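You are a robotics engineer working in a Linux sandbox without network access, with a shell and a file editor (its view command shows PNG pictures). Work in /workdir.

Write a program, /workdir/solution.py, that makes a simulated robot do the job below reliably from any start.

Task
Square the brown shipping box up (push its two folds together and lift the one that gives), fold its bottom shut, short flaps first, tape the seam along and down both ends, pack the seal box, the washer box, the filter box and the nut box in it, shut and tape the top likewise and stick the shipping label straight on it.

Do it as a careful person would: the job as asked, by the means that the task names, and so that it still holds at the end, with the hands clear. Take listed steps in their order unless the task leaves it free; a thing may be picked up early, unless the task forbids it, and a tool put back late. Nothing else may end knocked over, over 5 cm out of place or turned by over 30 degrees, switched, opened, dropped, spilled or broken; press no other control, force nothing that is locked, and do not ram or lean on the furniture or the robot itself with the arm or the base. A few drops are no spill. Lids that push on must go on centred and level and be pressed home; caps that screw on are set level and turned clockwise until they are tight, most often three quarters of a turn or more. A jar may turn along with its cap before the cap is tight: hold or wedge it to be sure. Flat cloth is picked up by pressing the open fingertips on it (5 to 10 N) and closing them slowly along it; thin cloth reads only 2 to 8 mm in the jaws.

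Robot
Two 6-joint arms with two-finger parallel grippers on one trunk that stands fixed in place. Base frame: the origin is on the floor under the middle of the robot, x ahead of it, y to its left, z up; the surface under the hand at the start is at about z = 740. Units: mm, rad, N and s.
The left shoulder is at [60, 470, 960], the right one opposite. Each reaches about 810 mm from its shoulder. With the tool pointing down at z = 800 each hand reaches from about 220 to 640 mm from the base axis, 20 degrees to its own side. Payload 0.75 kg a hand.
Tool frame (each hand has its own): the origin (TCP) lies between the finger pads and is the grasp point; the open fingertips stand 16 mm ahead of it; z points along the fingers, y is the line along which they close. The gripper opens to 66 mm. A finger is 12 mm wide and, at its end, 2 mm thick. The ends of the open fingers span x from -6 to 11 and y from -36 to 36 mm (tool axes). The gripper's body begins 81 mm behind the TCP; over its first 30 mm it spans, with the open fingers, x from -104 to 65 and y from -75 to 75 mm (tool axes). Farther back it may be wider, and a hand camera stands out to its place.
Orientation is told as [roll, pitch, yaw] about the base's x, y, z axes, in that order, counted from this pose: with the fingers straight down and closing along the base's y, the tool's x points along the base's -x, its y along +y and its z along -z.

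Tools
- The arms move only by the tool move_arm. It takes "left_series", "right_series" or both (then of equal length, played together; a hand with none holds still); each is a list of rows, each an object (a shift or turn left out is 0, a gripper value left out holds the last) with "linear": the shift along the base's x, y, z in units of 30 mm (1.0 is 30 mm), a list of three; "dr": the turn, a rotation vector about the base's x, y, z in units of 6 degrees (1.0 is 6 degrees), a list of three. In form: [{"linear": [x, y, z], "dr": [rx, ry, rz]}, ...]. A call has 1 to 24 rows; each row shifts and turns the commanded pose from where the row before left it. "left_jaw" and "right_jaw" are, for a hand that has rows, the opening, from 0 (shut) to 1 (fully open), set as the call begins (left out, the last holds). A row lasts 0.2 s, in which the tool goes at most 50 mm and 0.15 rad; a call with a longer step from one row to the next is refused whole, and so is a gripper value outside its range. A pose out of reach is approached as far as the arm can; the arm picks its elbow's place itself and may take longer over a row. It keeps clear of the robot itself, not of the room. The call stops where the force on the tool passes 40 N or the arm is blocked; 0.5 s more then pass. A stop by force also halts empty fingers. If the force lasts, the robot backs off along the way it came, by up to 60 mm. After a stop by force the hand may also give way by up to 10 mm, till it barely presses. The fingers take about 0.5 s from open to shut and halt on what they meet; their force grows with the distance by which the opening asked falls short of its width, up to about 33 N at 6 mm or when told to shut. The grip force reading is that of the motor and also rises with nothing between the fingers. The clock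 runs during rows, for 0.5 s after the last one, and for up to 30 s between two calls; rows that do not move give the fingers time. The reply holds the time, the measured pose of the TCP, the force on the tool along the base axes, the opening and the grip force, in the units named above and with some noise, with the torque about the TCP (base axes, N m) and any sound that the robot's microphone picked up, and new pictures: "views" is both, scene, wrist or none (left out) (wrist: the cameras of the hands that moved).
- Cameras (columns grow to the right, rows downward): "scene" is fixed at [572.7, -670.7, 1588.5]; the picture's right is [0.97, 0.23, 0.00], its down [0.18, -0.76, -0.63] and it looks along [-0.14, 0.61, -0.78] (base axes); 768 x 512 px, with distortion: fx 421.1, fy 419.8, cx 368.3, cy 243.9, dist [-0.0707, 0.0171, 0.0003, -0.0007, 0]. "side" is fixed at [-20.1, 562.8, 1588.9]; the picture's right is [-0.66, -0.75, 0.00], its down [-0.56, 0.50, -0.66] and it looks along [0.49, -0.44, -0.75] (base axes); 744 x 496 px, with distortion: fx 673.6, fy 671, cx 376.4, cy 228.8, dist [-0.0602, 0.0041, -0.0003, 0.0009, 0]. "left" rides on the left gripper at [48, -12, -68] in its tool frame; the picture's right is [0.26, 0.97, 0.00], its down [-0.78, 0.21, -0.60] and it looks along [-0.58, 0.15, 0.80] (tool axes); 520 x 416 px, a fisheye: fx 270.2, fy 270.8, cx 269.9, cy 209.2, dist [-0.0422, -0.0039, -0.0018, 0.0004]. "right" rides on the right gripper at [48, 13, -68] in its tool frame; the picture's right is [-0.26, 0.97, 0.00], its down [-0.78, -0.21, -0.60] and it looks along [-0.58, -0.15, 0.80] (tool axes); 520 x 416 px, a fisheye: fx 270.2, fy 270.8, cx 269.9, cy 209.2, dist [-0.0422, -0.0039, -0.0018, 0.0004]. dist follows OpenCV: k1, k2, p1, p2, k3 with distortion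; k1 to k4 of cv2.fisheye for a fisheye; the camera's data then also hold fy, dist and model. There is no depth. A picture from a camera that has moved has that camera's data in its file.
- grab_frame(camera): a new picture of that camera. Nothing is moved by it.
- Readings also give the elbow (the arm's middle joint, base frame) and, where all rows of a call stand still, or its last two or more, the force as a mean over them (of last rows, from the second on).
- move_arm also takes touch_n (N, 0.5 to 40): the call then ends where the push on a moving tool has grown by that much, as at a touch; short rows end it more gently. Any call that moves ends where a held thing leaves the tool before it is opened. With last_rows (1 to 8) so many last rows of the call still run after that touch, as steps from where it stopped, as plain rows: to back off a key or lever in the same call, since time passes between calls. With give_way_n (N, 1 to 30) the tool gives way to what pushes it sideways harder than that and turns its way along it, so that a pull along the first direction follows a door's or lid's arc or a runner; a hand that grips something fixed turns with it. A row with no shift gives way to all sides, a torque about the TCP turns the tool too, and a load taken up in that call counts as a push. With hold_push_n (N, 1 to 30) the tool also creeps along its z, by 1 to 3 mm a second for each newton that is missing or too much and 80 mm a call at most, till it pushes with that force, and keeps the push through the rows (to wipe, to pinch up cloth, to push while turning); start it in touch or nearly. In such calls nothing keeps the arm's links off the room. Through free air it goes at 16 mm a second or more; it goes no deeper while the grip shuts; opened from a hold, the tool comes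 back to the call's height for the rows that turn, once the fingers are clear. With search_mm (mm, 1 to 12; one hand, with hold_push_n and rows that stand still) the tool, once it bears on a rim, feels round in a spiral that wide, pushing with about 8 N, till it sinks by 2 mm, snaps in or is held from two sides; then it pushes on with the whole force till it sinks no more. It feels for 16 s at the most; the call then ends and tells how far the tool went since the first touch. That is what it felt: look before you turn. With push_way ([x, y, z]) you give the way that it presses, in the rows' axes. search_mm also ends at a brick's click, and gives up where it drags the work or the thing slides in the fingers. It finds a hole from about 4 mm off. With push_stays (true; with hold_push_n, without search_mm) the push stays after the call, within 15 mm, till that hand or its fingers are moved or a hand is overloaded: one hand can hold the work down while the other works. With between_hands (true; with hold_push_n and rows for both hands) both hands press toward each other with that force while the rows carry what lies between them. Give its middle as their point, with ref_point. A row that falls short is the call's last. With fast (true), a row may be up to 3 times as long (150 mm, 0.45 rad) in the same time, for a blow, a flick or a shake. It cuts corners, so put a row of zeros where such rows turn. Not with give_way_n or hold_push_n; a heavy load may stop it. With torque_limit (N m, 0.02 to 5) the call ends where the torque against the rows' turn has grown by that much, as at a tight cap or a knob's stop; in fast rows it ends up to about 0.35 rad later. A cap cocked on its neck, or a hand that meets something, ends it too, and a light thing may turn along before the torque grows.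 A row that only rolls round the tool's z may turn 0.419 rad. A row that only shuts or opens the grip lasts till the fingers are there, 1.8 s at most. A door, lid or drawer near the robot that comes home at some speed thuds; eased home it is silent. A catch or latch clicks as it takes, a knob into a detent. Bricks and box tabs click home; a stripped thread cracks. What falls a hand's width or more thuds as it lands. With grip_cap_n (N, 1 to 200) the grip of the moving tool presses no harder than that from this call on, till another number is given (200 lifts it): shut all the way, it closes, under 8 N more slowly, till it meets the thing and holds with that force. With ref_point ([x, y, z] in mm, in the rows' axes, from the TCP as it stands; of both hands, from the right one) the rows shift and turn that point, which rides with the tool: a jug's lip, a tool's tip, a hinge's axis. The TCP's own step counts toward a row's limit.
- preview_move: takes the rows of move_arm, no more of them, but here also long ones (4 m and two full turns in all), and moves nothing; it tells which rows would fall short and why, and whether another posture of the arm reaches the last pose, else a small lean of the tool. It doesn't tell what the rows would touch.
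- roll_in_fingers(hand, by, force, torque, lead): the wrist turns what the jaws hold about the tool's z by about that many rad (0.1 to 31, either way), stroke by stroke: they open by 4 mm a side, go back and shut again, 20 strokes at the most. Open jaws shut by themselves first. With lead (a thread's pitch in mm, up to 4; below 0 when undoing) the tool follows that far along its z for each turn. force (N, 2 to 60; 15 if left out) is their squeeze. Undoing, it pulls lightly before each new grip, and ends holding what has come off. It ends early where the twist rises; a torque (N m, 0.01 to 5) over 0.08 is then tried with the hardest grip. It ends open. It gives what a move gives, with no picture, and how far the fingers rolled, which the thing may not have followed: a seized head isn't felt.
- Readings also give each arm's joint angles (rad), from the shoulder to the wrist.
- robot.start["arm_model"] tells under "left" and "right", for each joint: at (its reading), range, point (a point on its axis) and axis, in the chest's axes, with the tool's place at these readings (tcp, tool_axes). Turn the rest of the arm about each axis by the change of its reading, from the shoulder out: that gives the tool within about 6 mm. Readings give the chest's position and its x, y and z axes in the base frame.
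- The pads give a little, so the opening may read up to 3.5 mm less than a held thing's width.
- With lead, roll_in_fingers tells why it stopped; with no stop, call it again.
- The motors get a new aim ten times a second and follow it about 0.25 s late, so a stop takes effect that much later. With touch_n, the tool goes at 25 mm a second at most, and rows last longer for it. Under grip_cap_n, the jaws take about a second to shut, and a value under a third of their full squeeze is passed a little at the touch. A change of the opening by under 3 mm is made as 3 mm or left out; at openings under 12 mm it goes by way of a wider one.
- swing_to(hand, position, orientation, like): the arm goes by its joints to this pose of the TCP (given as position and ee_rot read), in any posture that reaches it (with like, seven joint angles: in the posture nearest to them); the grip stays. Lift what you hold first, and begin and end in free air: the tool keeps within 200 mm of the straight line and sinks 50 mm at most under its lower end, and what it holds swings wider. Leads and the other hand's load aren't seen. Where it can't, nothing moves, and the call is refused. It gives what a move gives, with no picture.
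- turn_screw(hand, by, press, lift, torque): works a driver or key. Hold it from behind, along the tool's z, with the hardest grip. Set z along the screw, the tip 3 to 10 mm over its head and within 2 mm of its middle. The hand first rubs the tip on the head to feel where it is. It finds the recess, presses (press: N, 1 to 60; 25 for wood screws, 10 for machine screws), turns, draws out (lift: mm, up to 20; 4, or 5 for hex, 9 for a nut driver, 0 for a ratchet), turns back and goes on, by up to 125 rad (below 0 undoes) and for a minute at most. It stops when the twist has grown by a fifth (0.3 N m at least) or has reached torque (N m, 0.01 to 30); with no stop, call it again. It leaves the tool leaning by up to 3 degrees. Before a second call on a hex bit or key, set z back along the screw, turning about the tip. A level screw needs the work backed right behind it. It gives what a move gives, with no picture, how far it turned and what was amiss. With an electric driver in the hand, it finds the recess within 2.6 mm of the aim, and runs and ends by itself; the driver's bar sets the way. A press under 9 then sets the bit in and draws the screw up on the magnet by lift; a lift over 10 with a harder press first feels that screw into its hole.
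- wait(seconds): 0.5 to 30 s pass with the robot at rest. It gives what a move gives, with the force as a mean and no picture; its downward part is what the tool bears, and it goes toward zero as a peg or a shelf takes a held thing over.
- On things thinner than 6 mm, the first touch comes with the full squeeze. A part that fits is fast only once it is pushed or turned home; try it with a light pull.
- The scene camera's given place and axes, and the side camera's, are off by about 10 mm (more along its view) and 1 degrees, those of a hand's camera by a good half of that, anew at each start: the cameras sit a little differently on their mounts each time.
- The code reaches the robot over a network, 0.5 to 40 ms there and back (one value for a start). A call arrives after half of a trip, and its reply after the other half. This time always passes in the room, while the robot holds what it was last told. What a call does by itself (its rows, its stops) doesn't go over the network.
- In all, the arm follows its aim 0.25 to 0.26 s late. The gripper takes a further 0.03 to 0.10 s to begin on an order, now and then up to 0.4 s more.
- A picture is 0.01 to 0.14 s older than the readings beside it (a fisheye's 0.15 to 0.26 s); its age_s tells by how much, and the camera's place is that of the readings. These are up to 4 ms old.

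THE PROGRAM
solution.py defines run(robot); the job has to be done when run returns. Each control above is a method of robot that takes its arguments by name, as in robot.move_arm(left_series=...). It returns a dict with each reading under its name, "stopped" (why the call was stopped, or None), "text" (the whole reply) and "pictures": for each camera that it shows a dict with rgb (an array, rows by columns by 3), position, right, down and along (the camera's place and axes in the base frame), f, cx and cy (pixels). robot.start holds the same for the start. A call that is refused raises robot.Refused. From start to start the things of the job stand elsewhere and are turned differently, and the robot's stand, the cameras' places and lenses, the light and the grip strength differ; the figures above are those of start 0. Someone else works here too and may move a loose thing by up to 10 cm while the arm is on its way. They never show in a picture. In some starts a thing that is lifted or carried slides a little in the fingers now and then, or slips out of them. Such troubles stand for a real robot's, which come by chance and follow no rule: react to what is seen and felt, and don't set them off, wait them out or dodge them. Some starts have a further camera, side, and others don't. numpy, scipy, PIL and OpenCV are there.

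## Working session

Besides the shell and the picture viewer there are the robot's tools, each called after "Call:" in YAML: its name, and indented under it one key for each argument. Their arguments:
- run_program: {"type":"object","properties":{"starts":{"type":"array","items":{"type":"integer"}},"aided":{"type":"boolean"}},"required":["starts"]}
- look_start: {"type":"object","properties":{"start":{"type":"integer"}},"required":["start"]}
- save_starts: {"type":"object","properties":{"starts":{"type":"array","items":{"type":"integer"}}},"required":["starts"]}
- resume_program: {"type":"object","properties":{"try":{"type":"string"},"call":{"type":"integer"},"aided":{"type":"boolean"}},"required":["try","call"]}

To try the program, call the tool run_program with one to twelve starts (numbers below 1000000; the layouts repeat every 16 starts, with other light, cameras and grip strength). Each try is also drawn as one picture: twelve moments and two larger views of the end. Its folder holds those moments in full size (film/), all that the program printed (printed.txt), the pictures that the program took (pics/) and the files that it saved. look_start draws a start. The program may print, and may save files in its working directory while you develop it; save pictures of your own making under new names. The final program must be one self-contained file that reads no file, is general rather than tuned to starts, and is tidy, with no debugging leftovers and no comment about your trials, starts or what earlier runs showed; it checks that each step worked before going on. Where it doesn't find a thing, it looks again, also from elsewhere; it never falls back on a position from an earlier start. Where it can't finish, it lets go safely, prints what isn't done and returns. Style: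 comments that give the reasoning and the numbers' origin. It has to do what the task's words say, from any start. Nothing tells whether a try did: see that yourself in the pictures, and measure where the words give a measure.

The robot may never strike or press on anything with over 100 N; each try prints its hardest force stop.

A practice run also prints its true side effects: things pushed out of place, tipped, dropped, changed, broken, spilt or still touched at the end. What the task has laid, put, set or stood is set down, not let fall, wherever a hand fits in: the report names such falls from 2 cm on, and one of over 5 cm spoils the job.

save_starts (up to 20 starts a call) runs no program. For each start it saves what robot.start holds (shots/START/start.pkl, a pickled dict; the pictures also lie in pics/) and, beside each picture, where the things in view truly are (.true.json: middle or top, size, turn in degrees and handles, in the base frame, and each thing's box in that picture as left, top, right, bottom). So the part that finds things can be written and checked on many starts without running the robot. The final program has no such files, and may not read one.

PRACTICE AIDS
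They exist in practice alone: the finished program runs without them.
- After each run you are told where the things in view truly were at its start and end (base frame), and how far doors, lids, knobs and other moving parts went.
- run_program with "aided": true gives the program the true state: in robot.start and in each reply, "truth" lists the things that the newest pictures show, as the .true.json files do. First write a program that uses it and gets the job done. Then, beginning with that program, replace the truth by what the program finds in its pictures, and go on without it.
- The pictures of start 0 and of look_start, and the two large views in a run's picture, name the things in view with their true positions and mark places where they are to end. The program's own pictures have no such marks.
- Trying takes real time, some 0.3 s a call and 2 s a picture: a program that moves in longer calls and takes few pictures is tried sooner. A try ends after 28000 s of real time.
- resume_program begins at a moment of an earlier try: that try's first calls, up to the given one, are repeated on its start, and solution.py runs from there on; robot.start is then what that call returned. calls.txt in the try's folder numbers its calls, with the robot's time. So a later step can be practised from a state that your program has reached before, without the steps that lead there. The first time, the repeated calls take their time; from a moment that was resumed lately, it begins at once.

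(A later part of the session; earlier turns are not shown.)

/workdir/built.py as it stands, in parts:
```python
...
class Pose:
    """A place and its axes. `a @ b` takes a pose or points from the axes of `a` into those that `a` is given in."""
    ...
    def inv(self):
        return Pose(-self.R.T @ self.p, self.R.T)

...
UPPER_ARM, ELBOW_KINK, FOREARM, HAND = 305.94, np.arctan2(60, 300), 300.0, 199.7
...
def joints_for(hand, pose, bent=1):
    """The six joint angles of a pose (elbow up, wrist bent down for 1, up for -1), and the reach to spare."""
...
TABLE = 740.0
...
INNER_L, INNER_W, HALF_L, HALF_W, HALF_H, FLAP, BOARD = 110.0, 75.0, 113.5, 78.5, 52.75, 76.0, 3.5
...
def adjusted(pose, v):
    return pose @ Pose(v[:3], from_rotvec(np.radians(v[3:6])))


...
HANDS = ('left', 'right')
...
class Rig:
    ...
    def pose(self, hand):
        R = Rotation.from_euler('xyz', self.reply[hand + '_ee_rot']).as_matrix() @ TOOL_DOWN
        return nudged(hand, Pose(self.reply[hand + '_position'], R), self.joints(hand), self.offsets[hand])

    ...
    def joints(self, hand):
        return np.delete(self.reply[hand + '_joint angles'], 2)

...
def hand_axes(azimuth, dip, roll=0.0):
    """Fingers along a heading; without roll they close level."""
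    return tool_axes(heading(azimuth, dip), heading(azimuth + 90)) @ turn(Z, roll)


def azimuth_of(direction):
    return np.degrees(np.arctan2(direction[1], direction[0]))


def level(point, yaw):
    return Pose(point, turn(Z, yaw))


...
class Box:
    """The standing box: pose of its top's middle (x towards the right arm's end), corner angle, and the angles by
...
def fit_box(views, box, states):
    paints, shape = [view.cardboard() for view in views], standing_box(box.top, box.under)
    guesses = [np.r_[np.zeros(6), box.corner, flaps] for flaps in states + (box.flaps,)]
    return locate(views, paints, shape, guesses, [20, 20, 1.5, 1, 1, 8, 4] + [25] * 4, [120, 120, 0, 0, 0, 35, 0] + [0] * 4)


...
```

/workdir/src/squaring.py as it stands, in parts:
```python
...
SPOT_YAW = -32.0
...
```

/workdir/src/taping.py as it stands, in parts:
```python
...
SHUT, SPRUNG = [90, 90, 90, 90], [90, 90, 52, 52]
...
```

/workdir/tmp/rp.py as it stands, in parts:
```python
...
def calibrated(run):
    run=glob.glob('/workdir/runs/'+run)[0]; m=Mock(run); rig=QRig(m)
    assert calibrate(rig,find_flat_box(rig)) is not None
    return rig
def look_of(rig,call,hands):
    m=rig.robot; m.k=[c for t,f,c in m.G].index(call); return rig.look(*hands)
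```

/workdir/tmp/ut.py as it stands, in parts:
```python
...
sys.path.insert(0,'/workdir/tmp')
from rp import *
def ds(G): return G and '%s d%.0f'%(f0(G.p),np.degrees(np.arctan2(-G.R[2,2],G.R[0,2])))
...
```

```bash
cd /workdir && cat src/seeing.py && ls runs/108_start408 && ls runs/108_start408/pics | head -80 | tr '\n' ' '
```

```text
from scipy.optimize import least_squares
from boxwork import *


# ---- Finding the things ----

def within_reach(hand, pose, spare=20.0):
    """The pose, drawn in towards the shoulder until the arm has so much reach to spare."""
    short = max(0, spare - joints_for(hand, pose)[1])
    return pose.shifted(short * unit(SHOULDER[hand] - pose @ vec(0, 0, -HAND)))


def vantage(hand, target, distance, azimuth, dip, roll=0.0):
    """The hand placed so that its camera has the target in the upper half of the picture, clear of the fingers."""
    R = hand_axes(azimuth, dip, roll)
    ray = R @ MOUNT[hand].R @ unit([0, -0.22, 1])
    return within_reach(hand, Pose(np.asarray(target, float) - distance * ray - R @ MOUNT[hand].p, R))


OPEN = {'left': 66, 'right': 66}
# Azimuth, dip and roll of the looks at the flat box that tell most about the joints' zero points.
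CALIBRATION_LOOKS = {'left': ((-60, 55, -90), (-80, 55, 0), (-100, 65, 0), (-20, 55, 90)),
                     'right': ((20, 55, -90), (100, 65, 0), (80, 55, 45), (80, 55, 135))}
# The corner angle of the box as it lies flat.
FLAT = 2.0
# Logarithms of red and of blue over green of brown board; what a camera shows beyond that is its colour cast.
CARDBOARD = vec(0.2, -0.36)


def lying_frame(values):
    return Pose(values[:3], turn(Z, values[3]))


def flat_middle(values):
    return lying_frame(values) @ vec(0, -INNER_W, 8)


def look_at(rig, hands, target, distance, dip, swing):
    with suppress(Snag):
        rig.travel(**{h: vantage(h, target, distance, azimuth_of(target - SHOULDER[h]) - SIDE[h] * swing, min(dip, 88))
                      for h in hands}, jaws={h: 66 for h in hands})
    return rig.look(*hands)


def sight(rig, hands, target, examine, what, distance=370, dip=72):
    """Looks at the target from up to four places, until `examine` finds the thing in the pictures."""
    for swing, farther, steeper in ((18, 0, 0), (-8, 70, 8), (30, -20, -8), (5, 140, 14)):
        views = look_at(rig, hands, target, distance + farther, dip + steeper, swing)
        fit = examine(views)
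        rig.seen(what, views, fit)
        if fit.quality > 0.7:
            return fit
    raise Trouble(what + ' was not found')


def find_flat_box(rig):
    """Searches all of the table between the two arms."""
    def examine(views):
        paints = [view.cardboard() for view in views]
        start = likeliest(views, paints, lying_box, vec(450, 75, TABLE, 0, FLAT), vec(180, 260, 0, 45, 0))
        return Fit(views, paints, lying_box, start, [50, 50, 0, 20, 0], reaches=(30, 20, 12, 6, 4, 3))

    return sight(rig, HANDS, vec(440, 0, TABLE), examine, 'the flat box', 420).x


def fit_lying_box(views, guess):
    guesses = [np.r_[guess[:4], corner] for corner in (guess[4], 88, 48, FLAT, 68, 25, 130, 110)]
    paints = [view.cardboard() for view in views]
    return locate(views, paints, lying_box, guesses, [30, 30, 0, 10, 15], [130, 130, 0, 35, 0])


def see_lying_box(rig, guess, hands=HANDS):
    return sight(rig, hands, flat_middle(guess), lambda views: fit_lying_box(views, guess), 'the lying box', 400).x


def find_table_edge(rig):
    """The x at which the table's green begins in front of the robot, with the hands over the table."""
    x, y = np.meshgrid(np.arange(120, 420, 3.0), np.arange(-220, 220, 10.0))
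    points = np.stack([x, y, np.full_like(x, TABLE)], -1)
    green = np.max([sample(view.table(), view.project(points)) for view in rig.look(*HANDS)], 0)
    begins = cv2.blur(green, (5, 1)) > 0.6
    if begins.any(1).sum() < 8:
        raise Trouble('the table was not found')
    return np.percentile(x[0, begins.argmax(1)][begins.any(1)], 30)


GUN_MIDDLE = vec(-140, 50, 0)


def fit_gun(views, guess):
    """The gun lying on its mat: the fit, and the pose of its roller."""
    for view in views:
        # The mat is as dark as the fingers, but here they hide little.
        view.known = np.ones_like(view.known)
    middle, parts = guess @ Pose(GUN_MIDDLE), [(p - GUN_MIDDLE, yaw, half) for p, yaw, half in GUN]
    fit = locate(views, [view.warm() for view in views], rigid(parts, middle), [np.zeros(6)], [30, 30, 1, 0, 0, 10],
                 [170, 200, 0, 0, 0, 50], enough=0.75)
    return fit, adjusted(middle, fit.x) @ Pose(-GUN_MIDDLE)


def see_gun(rig, guess, distance):
    fit = sight(rig, ['right'], guess @ GUN_MIDDLE, lambda views: fit_gun(views, guess)[0], 'the tape gun', distance, 78)
    return adjusted(guess @ Pose(GUN_MIDDLE), fit.x) @ Pose(-GUN_MIDDLE)


def calibrate(rig, flat):
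    """The joints' zero points are off by a degree or two and the cameras by millimetres. The fingertips show how each
    camera sits, and the flat box, seen from eight sides, shows the joints' errors. Returns the box, or None if the
    looks disagree because it was moved meanwhile."""
    looks, pictures, tints = [], {h: [] for h in HANDS}, {h: [] for h in HANDS}
    for k in range(4):
        rig.travel(**{h: vantage(h, flat_middle(flat), 330, *CALIBRATION_LOOKS[h][k]) for h in HANDS}, jaws=OPEN)
        for hand, view in zip(HANDS, rig.look(*HANDS)):
            view.slack *= 3
            fit = Fit([view], [view.cardboard()], lying_box, flat, np.zeros(5), reaches=(30, 20, 12, 6, 4, 3))
            pictures[hand].append(view)
            if fit.quality > 0.7:
                looks.append((hand, rig.pose(hand), rig.joints(hand), fit.poses[0], np.linalg.cholesky(fit.information).T))
                uv = view.project(flat_middle(flat) + 60 * CORNERS[None] * [1, 2, 0], fit.poses[0])
                tints[hand].append([np.median(sample(tint, uv)) for tint in (view.red, view.blue)])
    if min(sum(look[0] == h for look in looks) for h in HANDS) < 3:
        return None
    mounts = {}
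    for hand, views in pictures.items():
        # In the mean of the pictures the fingers stay dark and everything behind them is grey.
        view = views[0].showing(np.mean([v.rgb for v in views], 0), (6.0, 0.6))
        view.pose = MOUNT[hand]
        fit = Fit([view], [ramp(view.light, 85, 55)], finger_edges(66), [0], [0], reaches=(30, 20, 12, 6, 3))
        mounts[hand] = fit.poses[0], np.linalg.cholesky(fit.information).T
    # The likely size of each unknown: per arm six zero points and the camera's shift and turn, then the box's place.
    size = np.r_[np.tile(np.r_[np.radians([0.6, 0.4, 0.5, 1.5, 1.5, 2.5]), 5, 5, 5, np.radians([0.6] * 3)], 2), 30, 30, 5]

    def unpack(u):
        p = u * size
        return {'left': p[:12], 'right': p[12:24]}, flat + [p[24], p[25], 0, p[26], 0]

    def misfit(u):
        arms, box = unpack(u)
        back, rows = lying_frame(flat) @ lying_frame(box).inv(), []
        for hand, pose, q, seen, weight in looks:
            eye = back @ nudged(hand, pose, q, arms[hand][:6]) @ corrected(mounts[hand][0], arms[hand][6:])
            rows.append(weight @ np.r_[eye.p - seen.p, rotvec(eye.R @ seen.R.T)])
        return np.concatenate(rows + [mounts[h][1] @ arms[h][6:] for h in HANDS] + [u])

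    result = least_squares(misfit, np.zeros(27), loss='soft_l1', f_scale=2)
    arms, box = unpack(result.x)
    rig.note('calibration n %d chi %.2f' % (len(looks), np.sqrt(np.mean(result.fun ** 2))), *[np.degrees(arms[h][:6]) for h in HANDS])
    if np.sqrt(np.mean(result.fun ** 2)) > 2:
        return None
    for hand in HANDS:
        rig.offsets[hand] = rig.offsets[hand] + arms[hand][:6]
        rig.mount[hand] = corrected(mounts[hand][0], arms[hand][6:])
        rig.cast[hand] = np.median(tints[hand], 0) - CARDBOARD
    rig.slack = (1.5, 0.3)
    rig.anchor(*HANDS)
    return box


class Box:
    """The standing box: pose of its top's middle (x towards the right arm's end), corner angle, and the angles by
    which the flaps above (left, right, near, far) and below are folded inward."""

    def __init__(self, top, corner, flaps, under):
        self.top, self.corner, self.flaps, self.under = top, corner, np.array(flaps, float), under
        self.left, self.right, self.near, self.far = self.flaps


def fit_box(views, box, states):
    paints, shape = [view.cardboard() for view in views], standing_box(box.top, box.under)
    guesses = [np.r_[np.zeros(6), box.corner, flaps] for flaps in states + (box.flaps,)]
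    return locate(views, paints, shape, guesses, [20, 20, 1.5, 1, 1, 8, 4] + [25] * 4, [120, 120, 0, 0, 0, 35, 0] + [0] * 4)


def see_box(job, *states, hands=HANDS):
    """Measures the standing box. Its flaps stand as they did before, or about as in one of the states."""
    rig, box = job.rig, job.box
    rig.rise(box.top.p[2] + 115, *hands)
    x = sight(rig, hands, box.top.p, lambda views: fit_box(views, box, states), 'the box').x
    top = adjusted(box.top, x)
    job.box = Box(level(top.p, azimuth_of(top.R[:, 0])), x[6], x[7:], box.under)
    rig.note('   top', job.box.top.p, azimuth_of(top.R[:, 0]))
    return job.box
calls.txt
film
film.png
pics
printed.txt
solution.py
000_left.json 000_left.png 000_right.json 000_right.png 000_scene.json 000_scene.png 000_side.json 000_side.png 003_left.json 003_left.png 004_right.json 004_right.png 008_left.json 008_left.png 009_right.json 009_right.png 013_left.json 013_left.png 014_right.json 014_right.png 017_left.json 017_left.png 018_right.json 018_right.png 022_left.json 022_left.png 023_right.json 023_right.png 025_left.json 025_left.png 026_right.json 026_right.png 030_right.json 030_right.png 033_left.json 033_left.png 034_right.json 034_right.png 046_left.json 046_left.png 047_right.json 047_right.png 053_left.json 053_left.png 075_right.json 075_right.png 100_right.json 100_right.png 115_right.json 115_right.png 122_left.json 122_left.png 123_right.json 123_right.png 139_left.json 139_left.png 140_right.json 140_right.png 165_left.json 165_left.png 166_right.json 166_right.png 182_left.json 182_left.png 183_right.json 183_right.png 209_left.json 209_left.png 210_right.json 210_right.png 235_left.json 235_left.png 236_right.json 236_right.png 244_right.json 244_right.png 247_right.json 247_right.png 253_right.json 253_right.png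 
```

```bash
cd /workdir && cat > tmp/d408.py <<'EOF'
from rp import *
import sys
run=sys.argv[1]; calls=[int(c) for c in sys.argv[2].split(',')]
rig=calibrated(run)
np.set_printoptions(precision=2,suppress=True)
for c in calls:
    views=look_of(rig,c,HANDS)
    for h in HANDS:
        P=rig.pose(h); print(c,h,P.p,'az',azimuth_of(P.R[:,2]),'dip',np.degrees(np.arcsin(-P.R[2,2])),rig.joints(h))
EOF
sed -i 's/^from rp import \*/import sys; sys.path.insert(0,"\/workdir\/tmp")\nfrom rp import */' tmp/d408.py; ./py tmp/d408.py 108_start408 285,289,368,372,548,552; sed -n 1,200p src/geo.py | sed -n '/JOINT_LOW/,$p'
```

```text
285 left [ 350.39  118.59 1144.93] az -77.30969057754359 dip 72.56469580835969 [ 0.81  0.2   1.05  0.17  1.6  -0.4 ]
285 right [ 341.99 -195.12 1145.44] az 70.06610610139313 dip 75.1695581655243 [ 0.72 -0.    1.31  0.11  1.56 -0.37]
289 left [ 283.88   78.69 1052.39] az -36.587739327518115 dip 70.58595944760148 [ 1.12  0.1   1.5  -0.15  1.21  0.4 ]
289 right [ 503.66 -142.89 1087.7 ] az 89.23462913610996 dip 71.22529630906983 [ 0.55  0.75  0.33  0.28  1.82 -0.66]
368 left [ 351.61  121.43 1149.22] az -75.99614229823885 dip 72.09342289424063 [ 0.81  0.19  1.05  0.17  1.6  -0.4 ]
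368 right [ 344.33 -189.82 1146.8 ] az 69.95385660848528 dip 75.44864218765973 [ 0.73  0.02  1.28  0.11  1.58 -0.37]
372 left [ 289.17   76.58 1050.82] az -37.2729085743049 dip 70.9632071250797 [ 1.1   0.12  1.48 -0.14  1.22  0.39]
372 right [ 504.92 -137.62 1078.46] az 91.15637506620607 dip 71.88251489944571 [ 0.56  0.83  0.22  0.28  1.87 -0.67]
548 left [ 358.89  120.99 1148.16] az -76.34706453882224 dip 72.55102637126325 [ 0.79  0.22  1.01  0.17  1.62 -0.4 ]
548 right [ 352.54 -186.41 1144.2 ] az 68.81651036864606 dip 75.76515444505168 [ 0.72  0.05  1.25  0.1   1.58 -0.36]
552 left [ 294.19   78.35 1051.49] az -37.71105880989264 dip 71.05349777595359 [ 1.09  0.12  1.48 -0.13  1.22  0.37]
552 right [ 504.62 -138.58 1077.3 ] az 91.48189759002184 dip 71.82802017969752 [ 0.55  0.78  0.32  0.28  1.82 -0.7 ]
JOINT_LOW, JOINT_HIGH = vec(-3.05, -1.815, 0.035, -3.05, -1.83, -3.05), vec(3.05, 1.222, 3.107, 3.05, 2.2, 3.05)
SIDE = {'left': 1.0, 'right': -1.0}


def joints_for(hand, pose, bent=1):
    """The six joint angles of a pose (elbow up, wrist bent down for 1, up for -1), and the reach to spare."""
    w = pose.p - HAND * pose.R[:, 2] - SHOULDER[hand]
    az = np.arctan2(w[1], w[0])
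    r, d = np.hypot(w[0], w[1]), np.linalg.norm(w)
    bend = np.arccos(np.clip((d * d - UPPER_ARM ** 2 - FOREARM ** 2) / (2 * UPPER_ARM * FOREARM), -1, 1))
    upper = np.arctan2(r, w[2]) - np.arctan2(FOREARM * np.sin(bend), UPPER_ARM + FOREARM * np.cos(bend))
    M = (from_rotvec(Z * az) @ from_rotvec(Y * (upper + bend))).T @ pose.R
    s = -SIDE[hand]
    q = vec(s * az, upper - ELBOW_KINK, bend + ELBOW_KINK, s * np.arctan2(bent * M[1, 2], bent * M[0, 2]),
            bent * np.arccos(np.clip(M[2, 2], -1, 1)), s * np.arctan2(bent * M[2, 1], -bent * M[2, 0]))
    return q, UPPER_ARM + FOREARM - d


def wrap(a):
    return (a + np.pi) % (2 * np.pi) - np.pi


def forward(hand, q):
    """Tool pose of six joint angles, with the joints' axes and a point on each."""
    s = -SIDE[hand]
    R1 = from_rotvec(Z * s * q[0])
    elbow = SHOULDER[hand] + R1 @ from_rotvec(Y * (q[1] + ELBOW_KINK)) @ (Z * UPPER_ARM)
    R3 = R1 @ from_rotvec(Y * (q[1] + q[2]))
    wrist = elbow + R3[:, 2] * FOREARM
    R4 = R3 @ from_rotvec(Z * s * q[3])
    R = R4 @ from_rotvec(Y * q[4]) @ from_rotvec(Z * s * q[5])
    axes = np.array([Z * s, R1[:, 1], R1[:, 1], R3[:, 2] * s, R4[:, 1], R[:, 2] * s])
    points = np.array([SHOULDER[hand], SHOULDER[hand], elbow, wrist, wrist, wrist])
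    return Pose(wrist + HAND * R[:, 2], R), axes, points


def jacobian(hand, q):
    """Columns: the TCP's shift (m) and turn (rad) for each joint."""
    pose, axes, points = forward(hand, q)
    return np.vstack([np.cross(axes, pose.p - points).T / 1000, axes.T])
```

```bash
cd /workdir && cat src/main.py && cat src/closing.py
```

```text
from labelling import *


# ---- The job ----

class Job:
    """What is known of the things on the table."""

    def __init__(self, rig):
        self.rig = rig
        self.lying = self.box = self.spot = None
        # Where the gun was seen last, where it belongs, and where it was left (None while it is in use).
        self.gun = self.home = self.idle = None


STEPS = (('find the box and the tape gun', survey), ('square the box up', square_box), ('stand it bottom up', stand_up),
         ('fold the bottom shut', fold_flaps), ('tape the bottom', tape_seam), ('turn the box over', turn_over),
         ('pack the four small boxes', pack), ('fold the top shut', fold_flaps), ('tape the top', tape_seam),
         ('stick the label on', stick_label))


def clear_hands(job):
    with suppress(Snag, Trouble, job.rig.robot.Refused):
        if job.home and not job.idle:
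            stow_gun(job)
    with suppress(Snag, job.rig.robot.Refused):
        withdraw(job.rig, TABLE + 300)
        park(job.rig, *HANDS)


def run(robot):
    job = Job(Rig(robot))
    for k, (name, step) in enumerate(STEPS):
        try:
            step(job)
            print('Done after %.0f s: %s.' % (job.rig.reply['t'], name))
        except (Snag, Trouble, robot.Refused) as why:
            print('Stopped: %s. Not done: %s.' % (why, '; '.join(words for words, _ in STEPS[k:])))
            break
    clear_hands(job)
from squaring import *

# ---- Folding the flaps ----

# The hinges' middles in the axes of the top. The short flaps are creased 4 mm lower, to lie under the long ones.
LONG_HINGE, SHORT_HINGE = vec(0, 76.75, -1.75), vec(111.75, 0, -5.75)
# The long flaps are worked a little off the middle, towards the left arm, which has less reach to spare.
ALONG = -20.0


def hinge_of(out):
    return (out + Z) * (SHORT_HINGE if out[0] else LONG_HINGE)


def flap_axes(out, angle):
    """Direction from hinge to edge, and outer normal, of a flap folded inward by `angle` (axes of the top)."""
    a = np.radians(angle)
    return np.cos(a) * Z - np.sin(a) * out, np.cos(a) * out + np.sin(a) * Z


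def short_pose(hand, angle):
    """Shut fingertips on the outer face of the short flap on that hand's side. Both hands lean 15 degrees towards the
    right shoulder, which lifts the bulky end of the camera mount over the upright long flaps and spares the right arm's
    reach; the tips go 24 mm the other way, so that the grippers' racks pass between the long flaps."""
    if hand == 'left':
        R = turn(X, 15) @ hand_axes(0, np.interp(angle, [90, 150], [66, 82]), -90)
    else:
        R = turn(X, np.interp(angle, [20, 60], [25, 15])) @ hand_axes(180, np.interp(angle, [90, 150], [82, 86]), 90)
    out = -SIDE[hand] * X
    up, normal = flap_axes(out, angle)
    radius = np.interp(angle, [0, 50], [58, 46])
    return touching(hinge_of(out) + radius * up + BOARD / 2 * normal + 24 * Y, normal, R)


def long_pose(hand, angle):
    """Shut fingertips on the outer face of the long flap on that hand's side."""
    out = SIDE[hand] * Y
    R = hand_axes(5, 61) if hand == 'left' else hand_axes(95, 56)
    up, normal = flap_axes(out, angle)
    radius = np.interp(angle, [30, 90], [62, 48])
    return touching(hinge_of(out) + ALONG * X + radius * up + BOARD / 2 * normal, normal, R)


def pinch_pose(hand, angle):
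    """The hand astride the long flap on its side."""
    dip = np.interp(angle, [-25, -10], [55, 68]) if hand == 'left' else 85
    upright = Pose([ALONG - 3, SIDE[hand] * 76.75, 50], hand_axes(0, dip))
    return upright.turned(turn(X, SIDE[hand] * angle), hinge_of(SIDE[hand] * Y))


def back_stop(gap):
    """The right fingertips before the near wall, just under its top, where the wall is stiff."""
    return touching(vec(ALONG, -HALF_W - gap, -16), -Y, hand_axes(90, 57))


def crease_force(angle, rest, full):
    """A crease is elastic over the first 45 degrees and then yields at about the same moment."""
    return full * np.clip((angle - rest) / 35, 0, 1)


def above(top, pose):
    """The pose lifted until the fingertips clear the upright flaps."""
    return pose.shifted(max(0, top.p[2] + 115 - pose.p[2]) * Z)


def fold_short_flaps(job):
    """A crease keeps two thirds of a fold that is held for some seconds, so 152 degrees leave the flaps level."""
    rig, top, rests = job.rig, job.box.top, {'left': job.box.left, 'right': job.box.right}
    start = {h: top @ short_pose(h, rests[h] - 16) for h in HANDS}
    rig.travel(**{h: above(top, p) for h, p in start.items()}, jaws={h: 0 for h in HANDS})
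    rig.reach(**{h: p.shifted(35 * Z) for h, p in start.items()})
    rig.reach(**start, step=12)
    angles = {h: np.r_[np.linspace(rests[h] - 4, 152, 14), 152, 152] for h in HANDS}
    paths = {h: [top @ short_pose(h, a) for a in angles[h]] for h in HANDS}
    forces = {h: [-top.R @ flap_axes(-SIDE[h] * X, a)[1] * crease_force(a, rests[h], 7) for a in angles[h]] for h in HANDS}
    rig.push(paths, forces, limit=15)
    rig.note('deep')
    rig.wait(6)
    rig.move(**{h: [top @ short_pose(h, 120), top @ short_pose(h, 90), above(top, top @ short_pose(h, 90))]
                for h in HANDS}, step=15)


def pinch_flap(rig, hand, top, angle):
    pose = top @ pinch_pose(hand, angle)
    clear = pose.shifted(55 * top.R @ flap_axes(SIDE[hand] * Y, angle)[0])
    rig.travel(**{hand: above(top, clear)}, jaws={hand: 44})
    rig.reach(**{hand: clear})
    rig.reach(**{hand: pose}, step=15)
    rig.move(jaws={hand: 0}, rest=3, grip_cap_n=200)
    if rig.width(hand) < 1:
        raise Snag('the flap is not between the fingers')


def leave_flap(rig, hand, top, angle):
    rig.move(jaws={hand: 40}, rest=2)
    rig.anchor(hand)
    clear = rig.aim[hand].shifted(55 * top.R @ flap_axes(SIDE[hand] * Y, angle)[0])
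    rig.move(**{hand: [clear, above(top, clear)]}, step=20)


def off_spot(box, spot, distance, angle):
    return any(np.greater(apart(box.top, level([*spot, box.top.p[2]], SPOT_YAW)), (distance, angle)))


def drag_box(job, spot):
    """By the far flap, or by the near one if the box stands out of the left hand's reach."""
    rig, box = job.rig, job.box
    goal = level([*spot, box.top.p[2]], SPOT_YAW)
    near = joints_for('left', (box.top @ pinch_pose('left', box.far)).shifted(55 * Z))[1] > 0
    hand, other, angle = ('left', 'right', box.far) if near else ('right', 'left', box.near)
    park(rig, other)
    pinch_flap(rig, hand, box.top, angle)
    rig.reach(**{hand: goal @ pinch_pose(hand, angle)}, step=10)
    leave_flap(rig, hand, goal, angle)
    box.top = goal


def drag_to_spot(job):
    drag_box(job, job.spot)


def fold_near_flap(job):
    """The left hand holds the far flap. It gives by a centimetre, and the box with it, so the right hand follows."""
    rig, top, rest = job.rig, job.box.top, job.box.near
    pinch_flap(rig, 'left', top, job.box.far)
    hold, across = rig.pose('left'), top.R[:, 1]
    start = top @ long_pose('right', rest - 14)
    beside = start.shifted(-across * np.interp(rest, [-30, 0], [30, 5]))
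    rig.travel(right=above(top, beside), jaws={'right': 0})
    rig.reach(right=[beside, start], step=20)
    angle, shift = rest - 8, 0.0
    for _ in range(16):
        to = min(90, angle + 15)
        force = -top.R @ flap_axes(-Y, to)[1] * crease_force(to, rest, 9)
        rig.move(right=rig.loaded('right', (top @ long_pose('right', to)).shifted(shift * across), (force, TIP)),
                 left=rig.loaded('left', hold, (-across * (force @ across), np.zeros(3))), step=8)
        shift = (rig.pose('left').p - hold.p) @ across
        _, y, z = top.inv() @ (rig.pose('right') @ TIP) - hinge_of(-Y) - shift * Y
        angle = np.degrees(np.arctan2(y, z) + np.arcsin(min(1, 6 / np.hypot(y, z))))
        if to == 90:
            break
    rig.note('near down')
    rig.wait(2)
    rig.move(right=[(top @ long_pose('right', a)).shifted(shift * across) for a in (70, 45, 20)]
             + [(top @ back_stop(30)).shifted(70 * Z)], left=hold, step=15)
    leave_flap(rig, 'left', top, job.box.far)


def fold_far_flap(job):
    """The right hand, which is stiff that way, backs the near wall."""
    rig, top, rest = job.rig, job.box.top, job.box.far
    start = top @ long_pose('left', rest - 16)
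    beside = start.shifted(top.R[:, 1] * np.interp(rest, [-30, 0], [25, 5]))
    rig.travel(left=above(top, beside), right=above(top, top @ back_stop(25)), jaws={'left': 0, 'right': 60})
    rig.reach(left=[beside, start], right=[(top @ back_stop(25)).shifted(30 * Z), top @ back_stop(15)], step=20)
    rig.move(right=top @ back_stop(-3), step=6)
    angles = np.r_[np.arange(rest - 4, 85, 11), 90, 90, 90]
    rig.push({'left': [top @ long_pose('left', a) for a in angles]},
             {'left': [-top.R @ flap_axes(Y, a)[1] * crease_force(a, rest, 8) for a in angles]}, limit=15, every=1)
    rig.note('far down')
    rig.wait(2)
    rig.move(left=[top @ long_pose('left', a) for a in (75, 55, 35)] + [(top @ long_pose('left', 25)).shifted(40 * Z)], step=15)
    rig.move(right=(top @ back_stop(50)).shifted(70 * Z))


def fold_flaps(job):
    """Short flaps first. The long ones spring back to about 50 degrees, from where one hand can press both down."""
    for _ in range(12):
        box = job.box
        expected = box.flaps.copy()
        if off_spot(box, job.spot, 14, 5) and max(box.near, box.far) < 20:
            step = drag_to_spot
        elif min(box.left, box.right) < 78 and max(box.near, box.far) < 20:
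            step, expected[:2] = fold_short_flaps, 90
        elif box.near < 38:
            step, expected[2] = fold_near_flap, 50
        elif box.far < 38:
            step, expected[3] = fold_far_flap, 50
        else:
            return
        job.rig.note('-- ' + step.__name__, '')
        try:
            step(job)
        except Snag:
            withdraw(job.rig, box.top.p[2] + 115)
        see_box(job, expected)
    raise Trouble('the flaps could not be folded')
```

```bash
cd /workdir && cat > tmp/d408b.py <<'EOF'
import sys; sys.path.insert(0,"/workdir/tmp")
from rp import *
run=sys.argv[1]
rig=calibrated(run)
np.set_printoptions(precision=1,suppress=True)
G=rig.robot.G
print([(c,os.path.basename(f)[4]) for t,f,c in G if 140<c<300])
print(UPPER_ARM,FOREARM,HAND,HALF_L,HALF_W,SPOT_YAW)
EOF
./py tmp/d408b.py 108_start408; cat src/squaring.py | sed -n '/^def survey/,/^def [a-z_]*(.*):$/p' | head -60; grep -n "def stand_up" -A60 src/squaring.py | head -120; cat src/turning.py
```

```text
[(141, 'r'), (155, 'l'), (156, 'r'), (180, 'l'), (181, 'r'), (204, 'l'), (205, 'r'), (213, 'r'), (216, 'r'), (221, 'r'), (231, 'l'), (232, 'r'), (272, 'r'), (281, 'r'), (285, 'l'), (286, 'r'), (289, 'l'), (290, 'r')]
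305.94 300.0 199.7 113.5 78.5 -32.0
def survey(job):
    """Calibrates the arms, and chooses the spot for the work: wholly on the table, and clear of the gun."""
    rig = job.rig
    for _ in range(3):
        job.lying = calibrate(rig, find_flat_box(rig))
        if job.lying is not None:
            break
    else:
        raise Trouble('the cameras could not be calibrated')
    edge = find_table_edge(rig)
    job.gun = job.idle = see_gun(rig, Pose([590, -380, TABLE + 35]), 400)
    job.spot = vec(np.clip(edge + 130, 380, 415), max(-45, job.gun.p[1] + 256))


def flat_press(frame, height):
253:def stand_up(job):
254-    """A box that has slid out of the fingers on the way has either come to stand or fallen back."""
255-    rig = job.rig
256-    job.box = Box(level([*job.spot, TABLE + 127 + HALF_H], SPOT_YAW), 180 - job.lying[4], np.zeros(4), 0)
257-    for _ in range(4):
258-        try:
259-            tip_up(job)
260-        except Snag:
261-            withdraw(rig, job.box.top.p[2] + 115)
262-        with suppress(Trouble):
263-            return see_box(job)
264-        see_corner(job, HANDS)
265-    raise Trouble('the box could not be stood up')
from taping import *

# ---- Turning the box over and opening it wide ----

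# Here the left hand reaches the box's floor upright.
PACKING_SPOT = vec(385, 25)
# By the panels' areas the centre of weight lies 11 mm from the middle, towards the open end. Held there, the box turns
# with the fingertips; a centimetre off, its weight would swing it round.
PIVOT = 12.0
# The pivot's height over the table with the box on its flaps, on its end and on its bottom.
PIVOT_HEIGHTS = (127 - PIVOT, HALF_L, HALF_H + PIVOT)


def resting_box(corner):
    """Values: x and y of the pivot, yaw, and the number of quarter turns made from bottom up."""
    body = box_slabs(vec(corner), np.full((1, 4), 90.0), np.zeros((1, 4)))
    body.p = body.p + PIVOT * Z
    return lambda v: body.moved(np.column_stack([v[:, :2], TABLE + np.interp(v[:, 3], range(3), PIVOT_HEIGHTS)]),
                                turns(Z, v[:, 2]) @ turns(-Y, 90 * v[:, 3]))


def pivot_pose(hand, done, share, gap=0.0):
    """Shut fingertips on a long wall (level axes at the pivot), rolled with the box through a share of the quarter turn
    that follows `done` others. The hands lean just enough to keep the grippers above the table and the small boxes;
    leaning more, the tips lose their hold. The right hand begins its second turn 35 degrees ahead, since at a roll of
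    about 180 degrees its camera mount hangs as low as the handle of the tape gun."""
    quarters = done + share
    if hand == 'left':
        R = hand_axes(-84, 26 + quarters, 130 + 95 * quarters)
    else:
        R = hand_axes(102, 12.5 + quarters, 252 - 93 * quarters - 35 * done)
    return tip_pose(SIDE[hand] * (HALF_W + 1 + gap) * Y, R, TIP)


def quarter_turn(rig, state, goal):
    """Both hands pinch the box between their fingertips, lift it, roll it a quarter turn and set it down. One pinch
    does not last through half a turn."""
    done = round(state[3])
    start, end = (level([*v[:2], TABLE + PIVOT_HEIGHTS[round(v[3])]], v[2]) for v in (state, goal))
    trim = {h: np.zeros(3) for h in HANDS}

    def on_the_way(share):
        # The corners sweep 161 mm round the pivot at the open end and 131 mm at the other, and pass 2 cm over the table.
        height = np.interp(4 * share, range(5), ((150, 178, 178, 165, 130), (135, 150, 150, 135, 95))[done])
        return Pose([*start.towards(end, share).p[:2], TABLE + height], start.towards(end, min(1, 2 * share)).R), share

    def carry(frames, step):
        frame, share = frames[-1]
        across = frame.R[:, 1]
        rig.move(**{h: [rig.loaded(h, f @ pivot_pose(h, done, s), (-SIDE[h] * 11 * across, TIP)).shifted(trim[h])
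                        for f, s in frames] for h in HANDS}, step=step)
        lag = {h: frame @ pivot_pose(h, done, share) @ TIP - rig.pose(h) @ TIP for h in HANDS}
        rig.note('s %.2f' % share, frame.R.T @ lag['left'], frame.R.T @ lag['right'], rig.rolled(frame))
        if (lag['left'] - lag['right']) @ across > 15:
            raise Snag('the box is not between the fingertips')
        for h in HANDS:
            trim[h] += 0.6 * (lag[h] + across * ((sum(lag.values()) / 2 - lag[h]) @ across))

    rig.travel(left=(start @ pivot_pose('left', done, 0, 50)).shifted(120 * Z),
               right=(start @ pivot_pose('right', done, 0, 60)).shifted(170 * Z), jaws={h: 0 for h in HANDS})
    rig.move(**{h: (start @ pivot_pose(h, done, 0, 28)).shifted(15 * Z) for h in HANDS})
    rig.reach(**{h: start @ pivot_pose(h, done, 0, 6) for h in HANDS}, within=2)
    carry([(start, 0)], 6)
    for first, last in ((0, 0), (0, 0.5), (0.5, 0.75), (0.75, 1)):
        carry([on_the_way(s) for s in np.linspace(first, last, 5)[1:]], 12)
    carry([(end, 1)], 6)
    rig.move(**{h: (end @ pivot_pose(h, done, 1, 18)).shifted(12 * Z) for h in HANDS}, step=6)
    rig.move(**{h: (end @ pivot_pose(h, done, 1, 45)).shifted(70 * Z) for h in HANDS})


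def see_turned(rig, corner, guesses):
    """Either way up the box has the same outline; the tape tells which side is on top."""
    def examine(views):
        paints = [view.cardboard() for view in views]
        return locate(views, paints, resting_box(corner), guesses, [25, 25, 8, 0], [130, 130, 35, 0])

    rig.rise(TABLE + 2 * HALF_L + 50, *HANDS)
    state = sight(rig, HANDS, vec(*guesses[0][:2], TABLE + 150), examine, 'the box').x
    if state[3] != 1:
        state[3] = 0 if taped(rig.views, level([*state[:2], TABLE + 127 + HALF_H], state[2]), SEAM).mean() > 0.5 else 2
    return state


def turn_over(job):
    rig, box = job.rig, job.box
    state = vec(*box.top.p[:2], azimuth_of(box.top.R[:, 0]), 0)
    # On its end the box stands 15 mm nearer, which keeps its flaps off the instruction board.
    goals = vec(*(job.spot + PACKING_SPOT) / 2 - [15, 0], SPOT_YAW, 1), vec(*PACKING_SPOT, SPOT_YAW, 2)
    for _ in range(6):
        goal = goals[round(state[3])]
        try:
            quarter_turn(rig, state, goal)
        except Snag:
            withdraw(rig, TABLE + 2 * HALF_L + 50)
        state = see_turned(rig, box.corner, [goal, state])
        if state[3] == 2:
            job.box = Box(level([*state[:2], TABLE + 2 * HALF_H], state[2]), 180 - box.corner, np.zeros(4), 90)
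            return
    raise Trouble('the box could not be turned over')


def inner_pose(hand, angle):
    """Shut fingertips on the inner face of the long flap on that hand's side."""
    out = SIDE[hand] * Y
    up, normal = flap_axes(out, angle)
    R = hand_axes(-3, 58) if hand == 'left' else hand_axes(92, 62)
    return touching(hinge_of(out) + 58 * up - BOARD / 2 * normal, -normal, R)


def splay_flaps(job):
    """Both long flaps are pushed outward at once, so the box stays where it is. From 80 degrees they return to 45."""
    rig, top, rests = job.rig, job.box.top, {'left': job.box.far, 'right': job.box.near}
    start = {h: top @ inner_pose(h, min(rests[h], 0) + 12) for h in HANDS}
    rig.travel(**{h: above(top, p).shifted(SIDE[h] * 20 * top.R[:, 1]) for h, p in start.items()}, jaws={h: 0 for h in HANDS})
    rig.reach(**{h: p.shifted(40 * Z) for h, p in start.items()})
    rig.reach(**start, step=10)
    rig.move(**{h: [rig.loaded(h, top @ inner_pose(h, a), (top.R @ flap_axes(SIDE[h] * Y, a)[1]
                                                         * crease_force(5 - a, -rests[h], 8), TIP))
                    for a in np.linspace(min(rests[h], 0) + 5, -80, 12)] for h in HANDS}, step=8)
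    rig.note('splayed')
    rig.wait(2)
    rig.move(**{h: [top @ inner_pose(h, a) for a in (-70, -50, -30)] + [(top @ inner_pose(h, -10)).shifted(60 * Z)]
                for h in HANDS}, step=12)


def open_wide(job):
    """The left hand only gets down into the box if that stands near it, with the long flaps spread."""
    for _ in range(6):
        astray = off_spot(job.box, PACKING_SPOT, 25, 8)
        if not astray and max(job.box.near, job.box.far) < -32:
            return
        try:
            if astray:
                drag_box(job, PACKING_SPOT)
            else:
                splay_flaps(job)
        except Snag:
            withdraw(job.rig, job.box.top.p[2] + 115)
        see_box(job, job.box.flaps if astray else [0, 0, -45, -45])
    raise Trouble('the box could not be made ready for packing')
```

```bash
cd /workdir && cat > tmp/d408c.py <<'EOF'
import sys; sys.path.insert(0,"/workdir/tmp")
from rp import *
from multiprocessing import Pool
np.set_printoptions(precision=1,suppress=True)
def one(run):
    rig=calibrated(run); out=[]
    G=rig.robot.G
    # pairs of left/right pictures; a tape check is a pair that is followed 4 calls later by another pair
    pairs=[c for (t,f,c),(t2,f2,c2) in zip(G,G[1:]) if c2==c+1 and 'left' in os.path.basename(f)]
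    checks=[c for c in pairs if c>200 and any(c+d in pairs for d in (4,5))]
    for c in checks:
        views=look_of(rig,c,HANDS)
        best=None
        for z,under in ((TABLE+127+HALF_H,0),(TABLE+2*HALF_H,90)):
            box=Box(level([400,-35,z],SPOT_YAW),90,SHUT,under)
            fit=fit_box(views,box,(SHUT,))
            if best is None or fit.quality>best[0].quality: best=fit,box
        fit,box=best
        top=adjusted(box.top,fit.x); top=level(top.p,azimuth_of(top.R[:,0]))
        P=top@Pose([185,-30,90],hand_axes(120,64))
        c2=[c+d for d in (4,5) if c+d in pairs][0]
        v2=look_of(rig,c2,HANDS)
        eye=top.inv()@v2[1].pose.p
        out.append('%s %d q %.2f top %s yaw %.1f spare %.0f eye %s'%(run,c,fit.quality,top.p,azimuth_of(top.R[:,0]),joints_for('right',P)[1],eye))
    return out
if __name__=='__main__':
    runs=sorted(os.path.basename(r) for r in glob.glob('/workdir/runs/%s_start*'%sys.argv[1]))
    with Pool(4) as p:
        for o in p.map(one,runs): print('\n'.join(o))
EOF
nproc; time ./py tmp/d408c.py 108
```

```text
2
108_start309 332 q 0.90 top [395.9 -34.3 918.6] yaw -32.2 spare 35 eye [219.  -94.3 128.4]
108_start309 419 q 0.49 top [385.8  27.7 919.8] yaw -33.6 spare 21 eye [  43.6 -242.8  203.8]
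108_start309 456 q 0.52 top [388.1  24.5 919.8] yaw -33.2 spare 19 eye [  38.9 -240.8  201.7]
108_start309 499 q 0.57 top [386.9  22.5 919.8] yaw -33.3 spare 21 eye [  41.1 -241.8  201.1]
108_start309 534 q 0.56 top [386.8  23.3 919.5] yaw -32.8 spare 19 eye [  40.  -243.1  201.2]
108_start309 714 q 0.89 top [385.7 -37.9 844.5] yaw -29.1 spare 57 eye [218.1 -95.3 129.6]
108_start319 305 q 0.93 top [397.2 -26.8 918.9] yaw -32.2 spare 30 eye [220.2 -93.6 129.5]
108_start319 393 q 0.62 top [382.4  25.9 919.6] yaw -32.7 spare 21 eye [  39.2 -244.4  197.7]
108_start319 430 q 0.59 top [382.4  26.2 919.7] yaw -33.0 spare 22 eye [  41.5 -245.7  193.3]
108_start319 472 q 0.62 top [383.9  25.3 919.7] yaw -32.9 spare 21 eye [  39.2 -247.9  196.1]
108_start319 513 q 0.61 top [382.7  23.4 919.7] yaw -32.7 spare 22 eye [  39.6 -249.7  194.5]
108_start319 695 q 0.85 top [385.8 -41.1 844.9] yaw -31.0 spare 67 eye [217.7 -99.6 128.2]
108_start400 274 q 0.89 top [376.9 -26.6 919.1] yaw -33.2 spare 51 eye [216.9 -89.5 124.5]
108_start400 359 q 0.62 top [383.6  28.9 919.5] yaw -32.3 spare 17 eye [  41.5 -242.6  195.3]
108_start400 393 q 0.57 top [384.5  27.1 920. ] yaw -33.0 spare 20 eye [  43.  -240.3  193.9]
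108_start400 428 q 0.56 top [384.2  25.7 920. ] yaw -33.9 spare 24 eye [  46.5 -242.1  194.3]
108_start400 461 q 0.54 top [384.7  27.8 919.6] yaw -31.6 spare 14 eye [  37.4 -247.1  194.1]
108_start400 640 q 0.88 top [356.4 -49.  844.8] yaw -30.4 spare 93 eye [214.1 -91.2 124.3]
108_start402 269 q 0.89 top [388.8 -32.3 918.9] yaw -33.1 spare 43 eye [214.3 -90.3 125.2]
108_start402 354 q 0.40 top [382.6  16.2 920. ] yaw -42.9 spare 66 eye [  70.5 -223.9  197.6]
108_start402 392 q 0.56 top [382.2  24.8 919.6] yaw -34.6 spare 29 eye [  42.9 -237.4  196. ]
108_start402 426 q 0.56 top [386.1  21.1 919.7] yaw -34.8 spare 29 eye [  39.8 -241.   196.3]
108_start402 452 q 0.60 top [384.   17.9 919.6] yaw -34.7 spare 32 eye [  44.1 -244.2  195.1]
108_start402 489 q 0.53 top [384.   20.1 919.5] yaw -35.0 spare 32 eye [  48.4 -241.3  196.2]
108_start402 671 q 0.91 top [381.2 -42.  845. ] yaw -28.8 spare 62 eye [214.  -91.  125.6]
108_start404 281 q 0.87 top [378.6 -36.2 918.8] yaw -35.1 spare 61 eye [209.8 -83.4 114.8]
108_start404 369 q 0.51 top [385.   26.5 919.4] yaw -31.5 spare 14 eye [  30.7 -232.6  187.5]
108_start404 402 q 0.50 top [384.5  23.1 919.4] yaw -32.1 spare 18 eye [  32.3 -228.4  186.9]
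108_start404 443 q 0.50 top [386.1  24.1 919.4] yaw -31.2 spare 13 eye [  27.5 -234.6  187.1]
108_start404 478 q 0.50 top [384.6  22.2 919.7] yaw -31.7 spare 17 eye [  30.6 -231.9  187.4]
108_start404 656 q 0.87 top [373.4 -37.1 844.9] yaw -29.6 spare 70 eye [207.3 -86.8 115.6]
108_start405 275 q 0.89 top [389.4 -33.6 919. ] yaw -33.4 spare 44 eye [213.  -82.9 123. ]
108_start405 367 q 0.38 top [388.4  21.2 919.7] yaw -37.4 spare 37 eye [  52.8 -235.3  195. ]
108_start405 403 q 0.51 top [382.9  24.3 919.3] yaw -32.5 spare 21 eye [  39.4 -239.4  195.3]
108_start405 440 q 0.50 top [388.8  23.9 919.6] yaw -32.1 spare 14 eye [  34.5 -239.7  194.5]
108_start405 478 q 0.55 top [387.3  19.7 919.3] yaw -31.7 spare 16 eye [  35.2 -238.3  193.6]
108_start405 662 q 0.86 top [399.8 -34.  845. ] yaw -29.1 spare 43 eye [215.3 -87.5 124.4]
108_start405 666 q 0.76 top [398.1 -33.8 844.7] yaw -28.9 spare 44 eye [  11.  -230.3  271.5]
108_start408 285 q 0.91 top [427.6 -34.  919.2] yaw -30.2 spare -0 eye [ 133.2 -116.3  215.9]
108_start408 368 q 0.89 top [433.8 -33.3 919.2] yaw -28.3 spare -13 eye [ 124.2 -118.1  207.4]
108_start408 455 q 0.86 top [439.5 -31.8 919.2] yaw -27.3 spare -22 eye [ 113.2 -125.9  214.6]
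108_start408 548 q 0.86 top [443.4 -27.9 919.1] yaw -26.1 spare -32 eye [ 114.4 -132.8  206.2]
108_start410 278 q 0.89 top [385.8 -37.1 918.6] yaw -32.0 spare 43 eye [207.9 -80.  119.2]
108_start410 369 q 0.24 top [380.   23.6 845.6] yaw -31.3 spare 43 eye [  32.4 -229.3  269.5]
108_start410 405 q 0.26 top [387.1  26.  920. ] yaw -65.0 spare 137 eye [ 154.4 -179.1  192.5]
108_start410 446 q 0.21 top [404.6  23.4 920.1] yaw -59.2 spare 107 eye [ 125.4 -209.1  189.5]
108_start410 484 q 0.51 top [385.6  23.8 919.3] yaw -30.0 spare 9 eye [  26.8 -237.   191.3]
108_start410 665 q 0.91 top [384.9 -40.6 844.7] yaw -29.8 spare 62 eye [207.4 -82.1 120.3]
108_start411 288 q 0.90 top [393.3 -26.  919.4] yaw -35.1 spare 45 eye [212.2 -88.3 129.8]
108_start411 370 q 0.59 top [383.2  26.  919.7] yaw -32.9 spare 21 eye [  38.  -242.9  201.3]
108_start411 397 q 0.57 top [381.9  25.1 919.5] yaw -33.1 spare 23 eye [  37.6 -241.5  198.6]
108_start411 432 q 0.57 top [382.6  24.4 919.7] yaw -32.7 spare 22 eye [  34.7 -241.2  196.9]
108_start411 468 q 0.56 top [384.8  14.7 919.6] yaw -33.4 spare 27 eye [  30.  -234.1  196.8]
108_start411 505 q 0.56 top [386.2  16.1 919.8] yaw -33.4 spare 25 eye [  36.4 -243.2  201.6]
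108_start411 542 q 0.54 top [386.   15.5 919.6] yaw -33.1 spare 25 eye [  35.9 -245.3  200.8]
108_start411 716 q 0.87 top [384.2 -42.4 844.7] yaw -30.4 spare 66 eye [213.9 -89.5 132.8]
108_start412 269 q 0.90 top [367.3 -32.3 919.3] yaw -33.7 spare 63 eye [207.7 -89.6 123.7]
108_start412 357 q 0.55 top [382.7  26.2 919.6] yaw -32.6 spare 20 eye [  32.3 -237.8  192.4]
108_start412 394 q 0.52 top [384.5  28.9 920.2] yaw -33.4 spare 21 eye [  34.9 -239.9  190.8]
108_start412 434 q 0.55 top [387.1  23.7 920.2] yaw -33.6 spare 22 eye [  30.8 -238.1  192.7]
108_start412 472 q 0.45 top [390.4  26.1 920.1] yaw -34.9 spare 23 eye [  38.5 -242.2  192.7]
108_start412 653 q 0.89 top [378.2 -43.8 845. ] yaw -29.5 spare 68 eye [204.9 -90.2 120.3]
108_start414 270 q 0.90 top [376.4 -31.9 919.3] yaw -31.3 spare 46 eye [206.3 -93.3 123.8]
108_start414 360 q 0.57 top [386.6  24.8 920. ] yaw -31.9 spare 15 eye [  37.2 -244.6  193.8]
108_start414 393 q 0.52 top [387.2  20.6 919.8] yaw -31.5 spare 15 eye [  31.8 -242.8  193.6]
108_start414 431 q 0.57 top [388.5  19.3 919.9] yaw -31.9 spare 16 eye [  31.8 -245.1  194.4]
108_start414 469 q 0.53 top [388.9  19.2 919.9] yaw -32.0 spare 16 eye [  32.9 -244.8  194.5]
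108_start414 647 q 0.86 top [378.9 -44.9 845.3] yaw -28.8 spare 65 eye [213.7 -90.4 125.4]
108_start415 269 q 0.89 top [375.7 -35.1 918.8] yaw -32.3 spare 52 eye [216.2 -93.7 130.5]
108_start415 359 q 0.54 top [382.6  24.2 919.3] yaw -31.9 spare 19 eye [  34.  -244.6  202.4]
108_start415 398 q 0.49 top [382.1  24.1 919.4] yaw -31.3 spare 16 eye [  32.3 -245.5  200.4]
108_start415 438 q 0.51 top [384.1  22.1 919.4] yaw -31.4 spare 16 eye [  31.  -244.   200.7]
108_start415 478 q 0.54 top [383.9  22.6 919.3] yaw -30.8 spare 14 eye [  28.7 -246.9  199.6]
108_start415 649 q 0.86 top [385.8 -37.3 844.6] yaw -28.8 spare 56 eye [214.2 -92.3 131. ]
real	0m45.956s
user	1m29.422s
sys	0m0.685s
```

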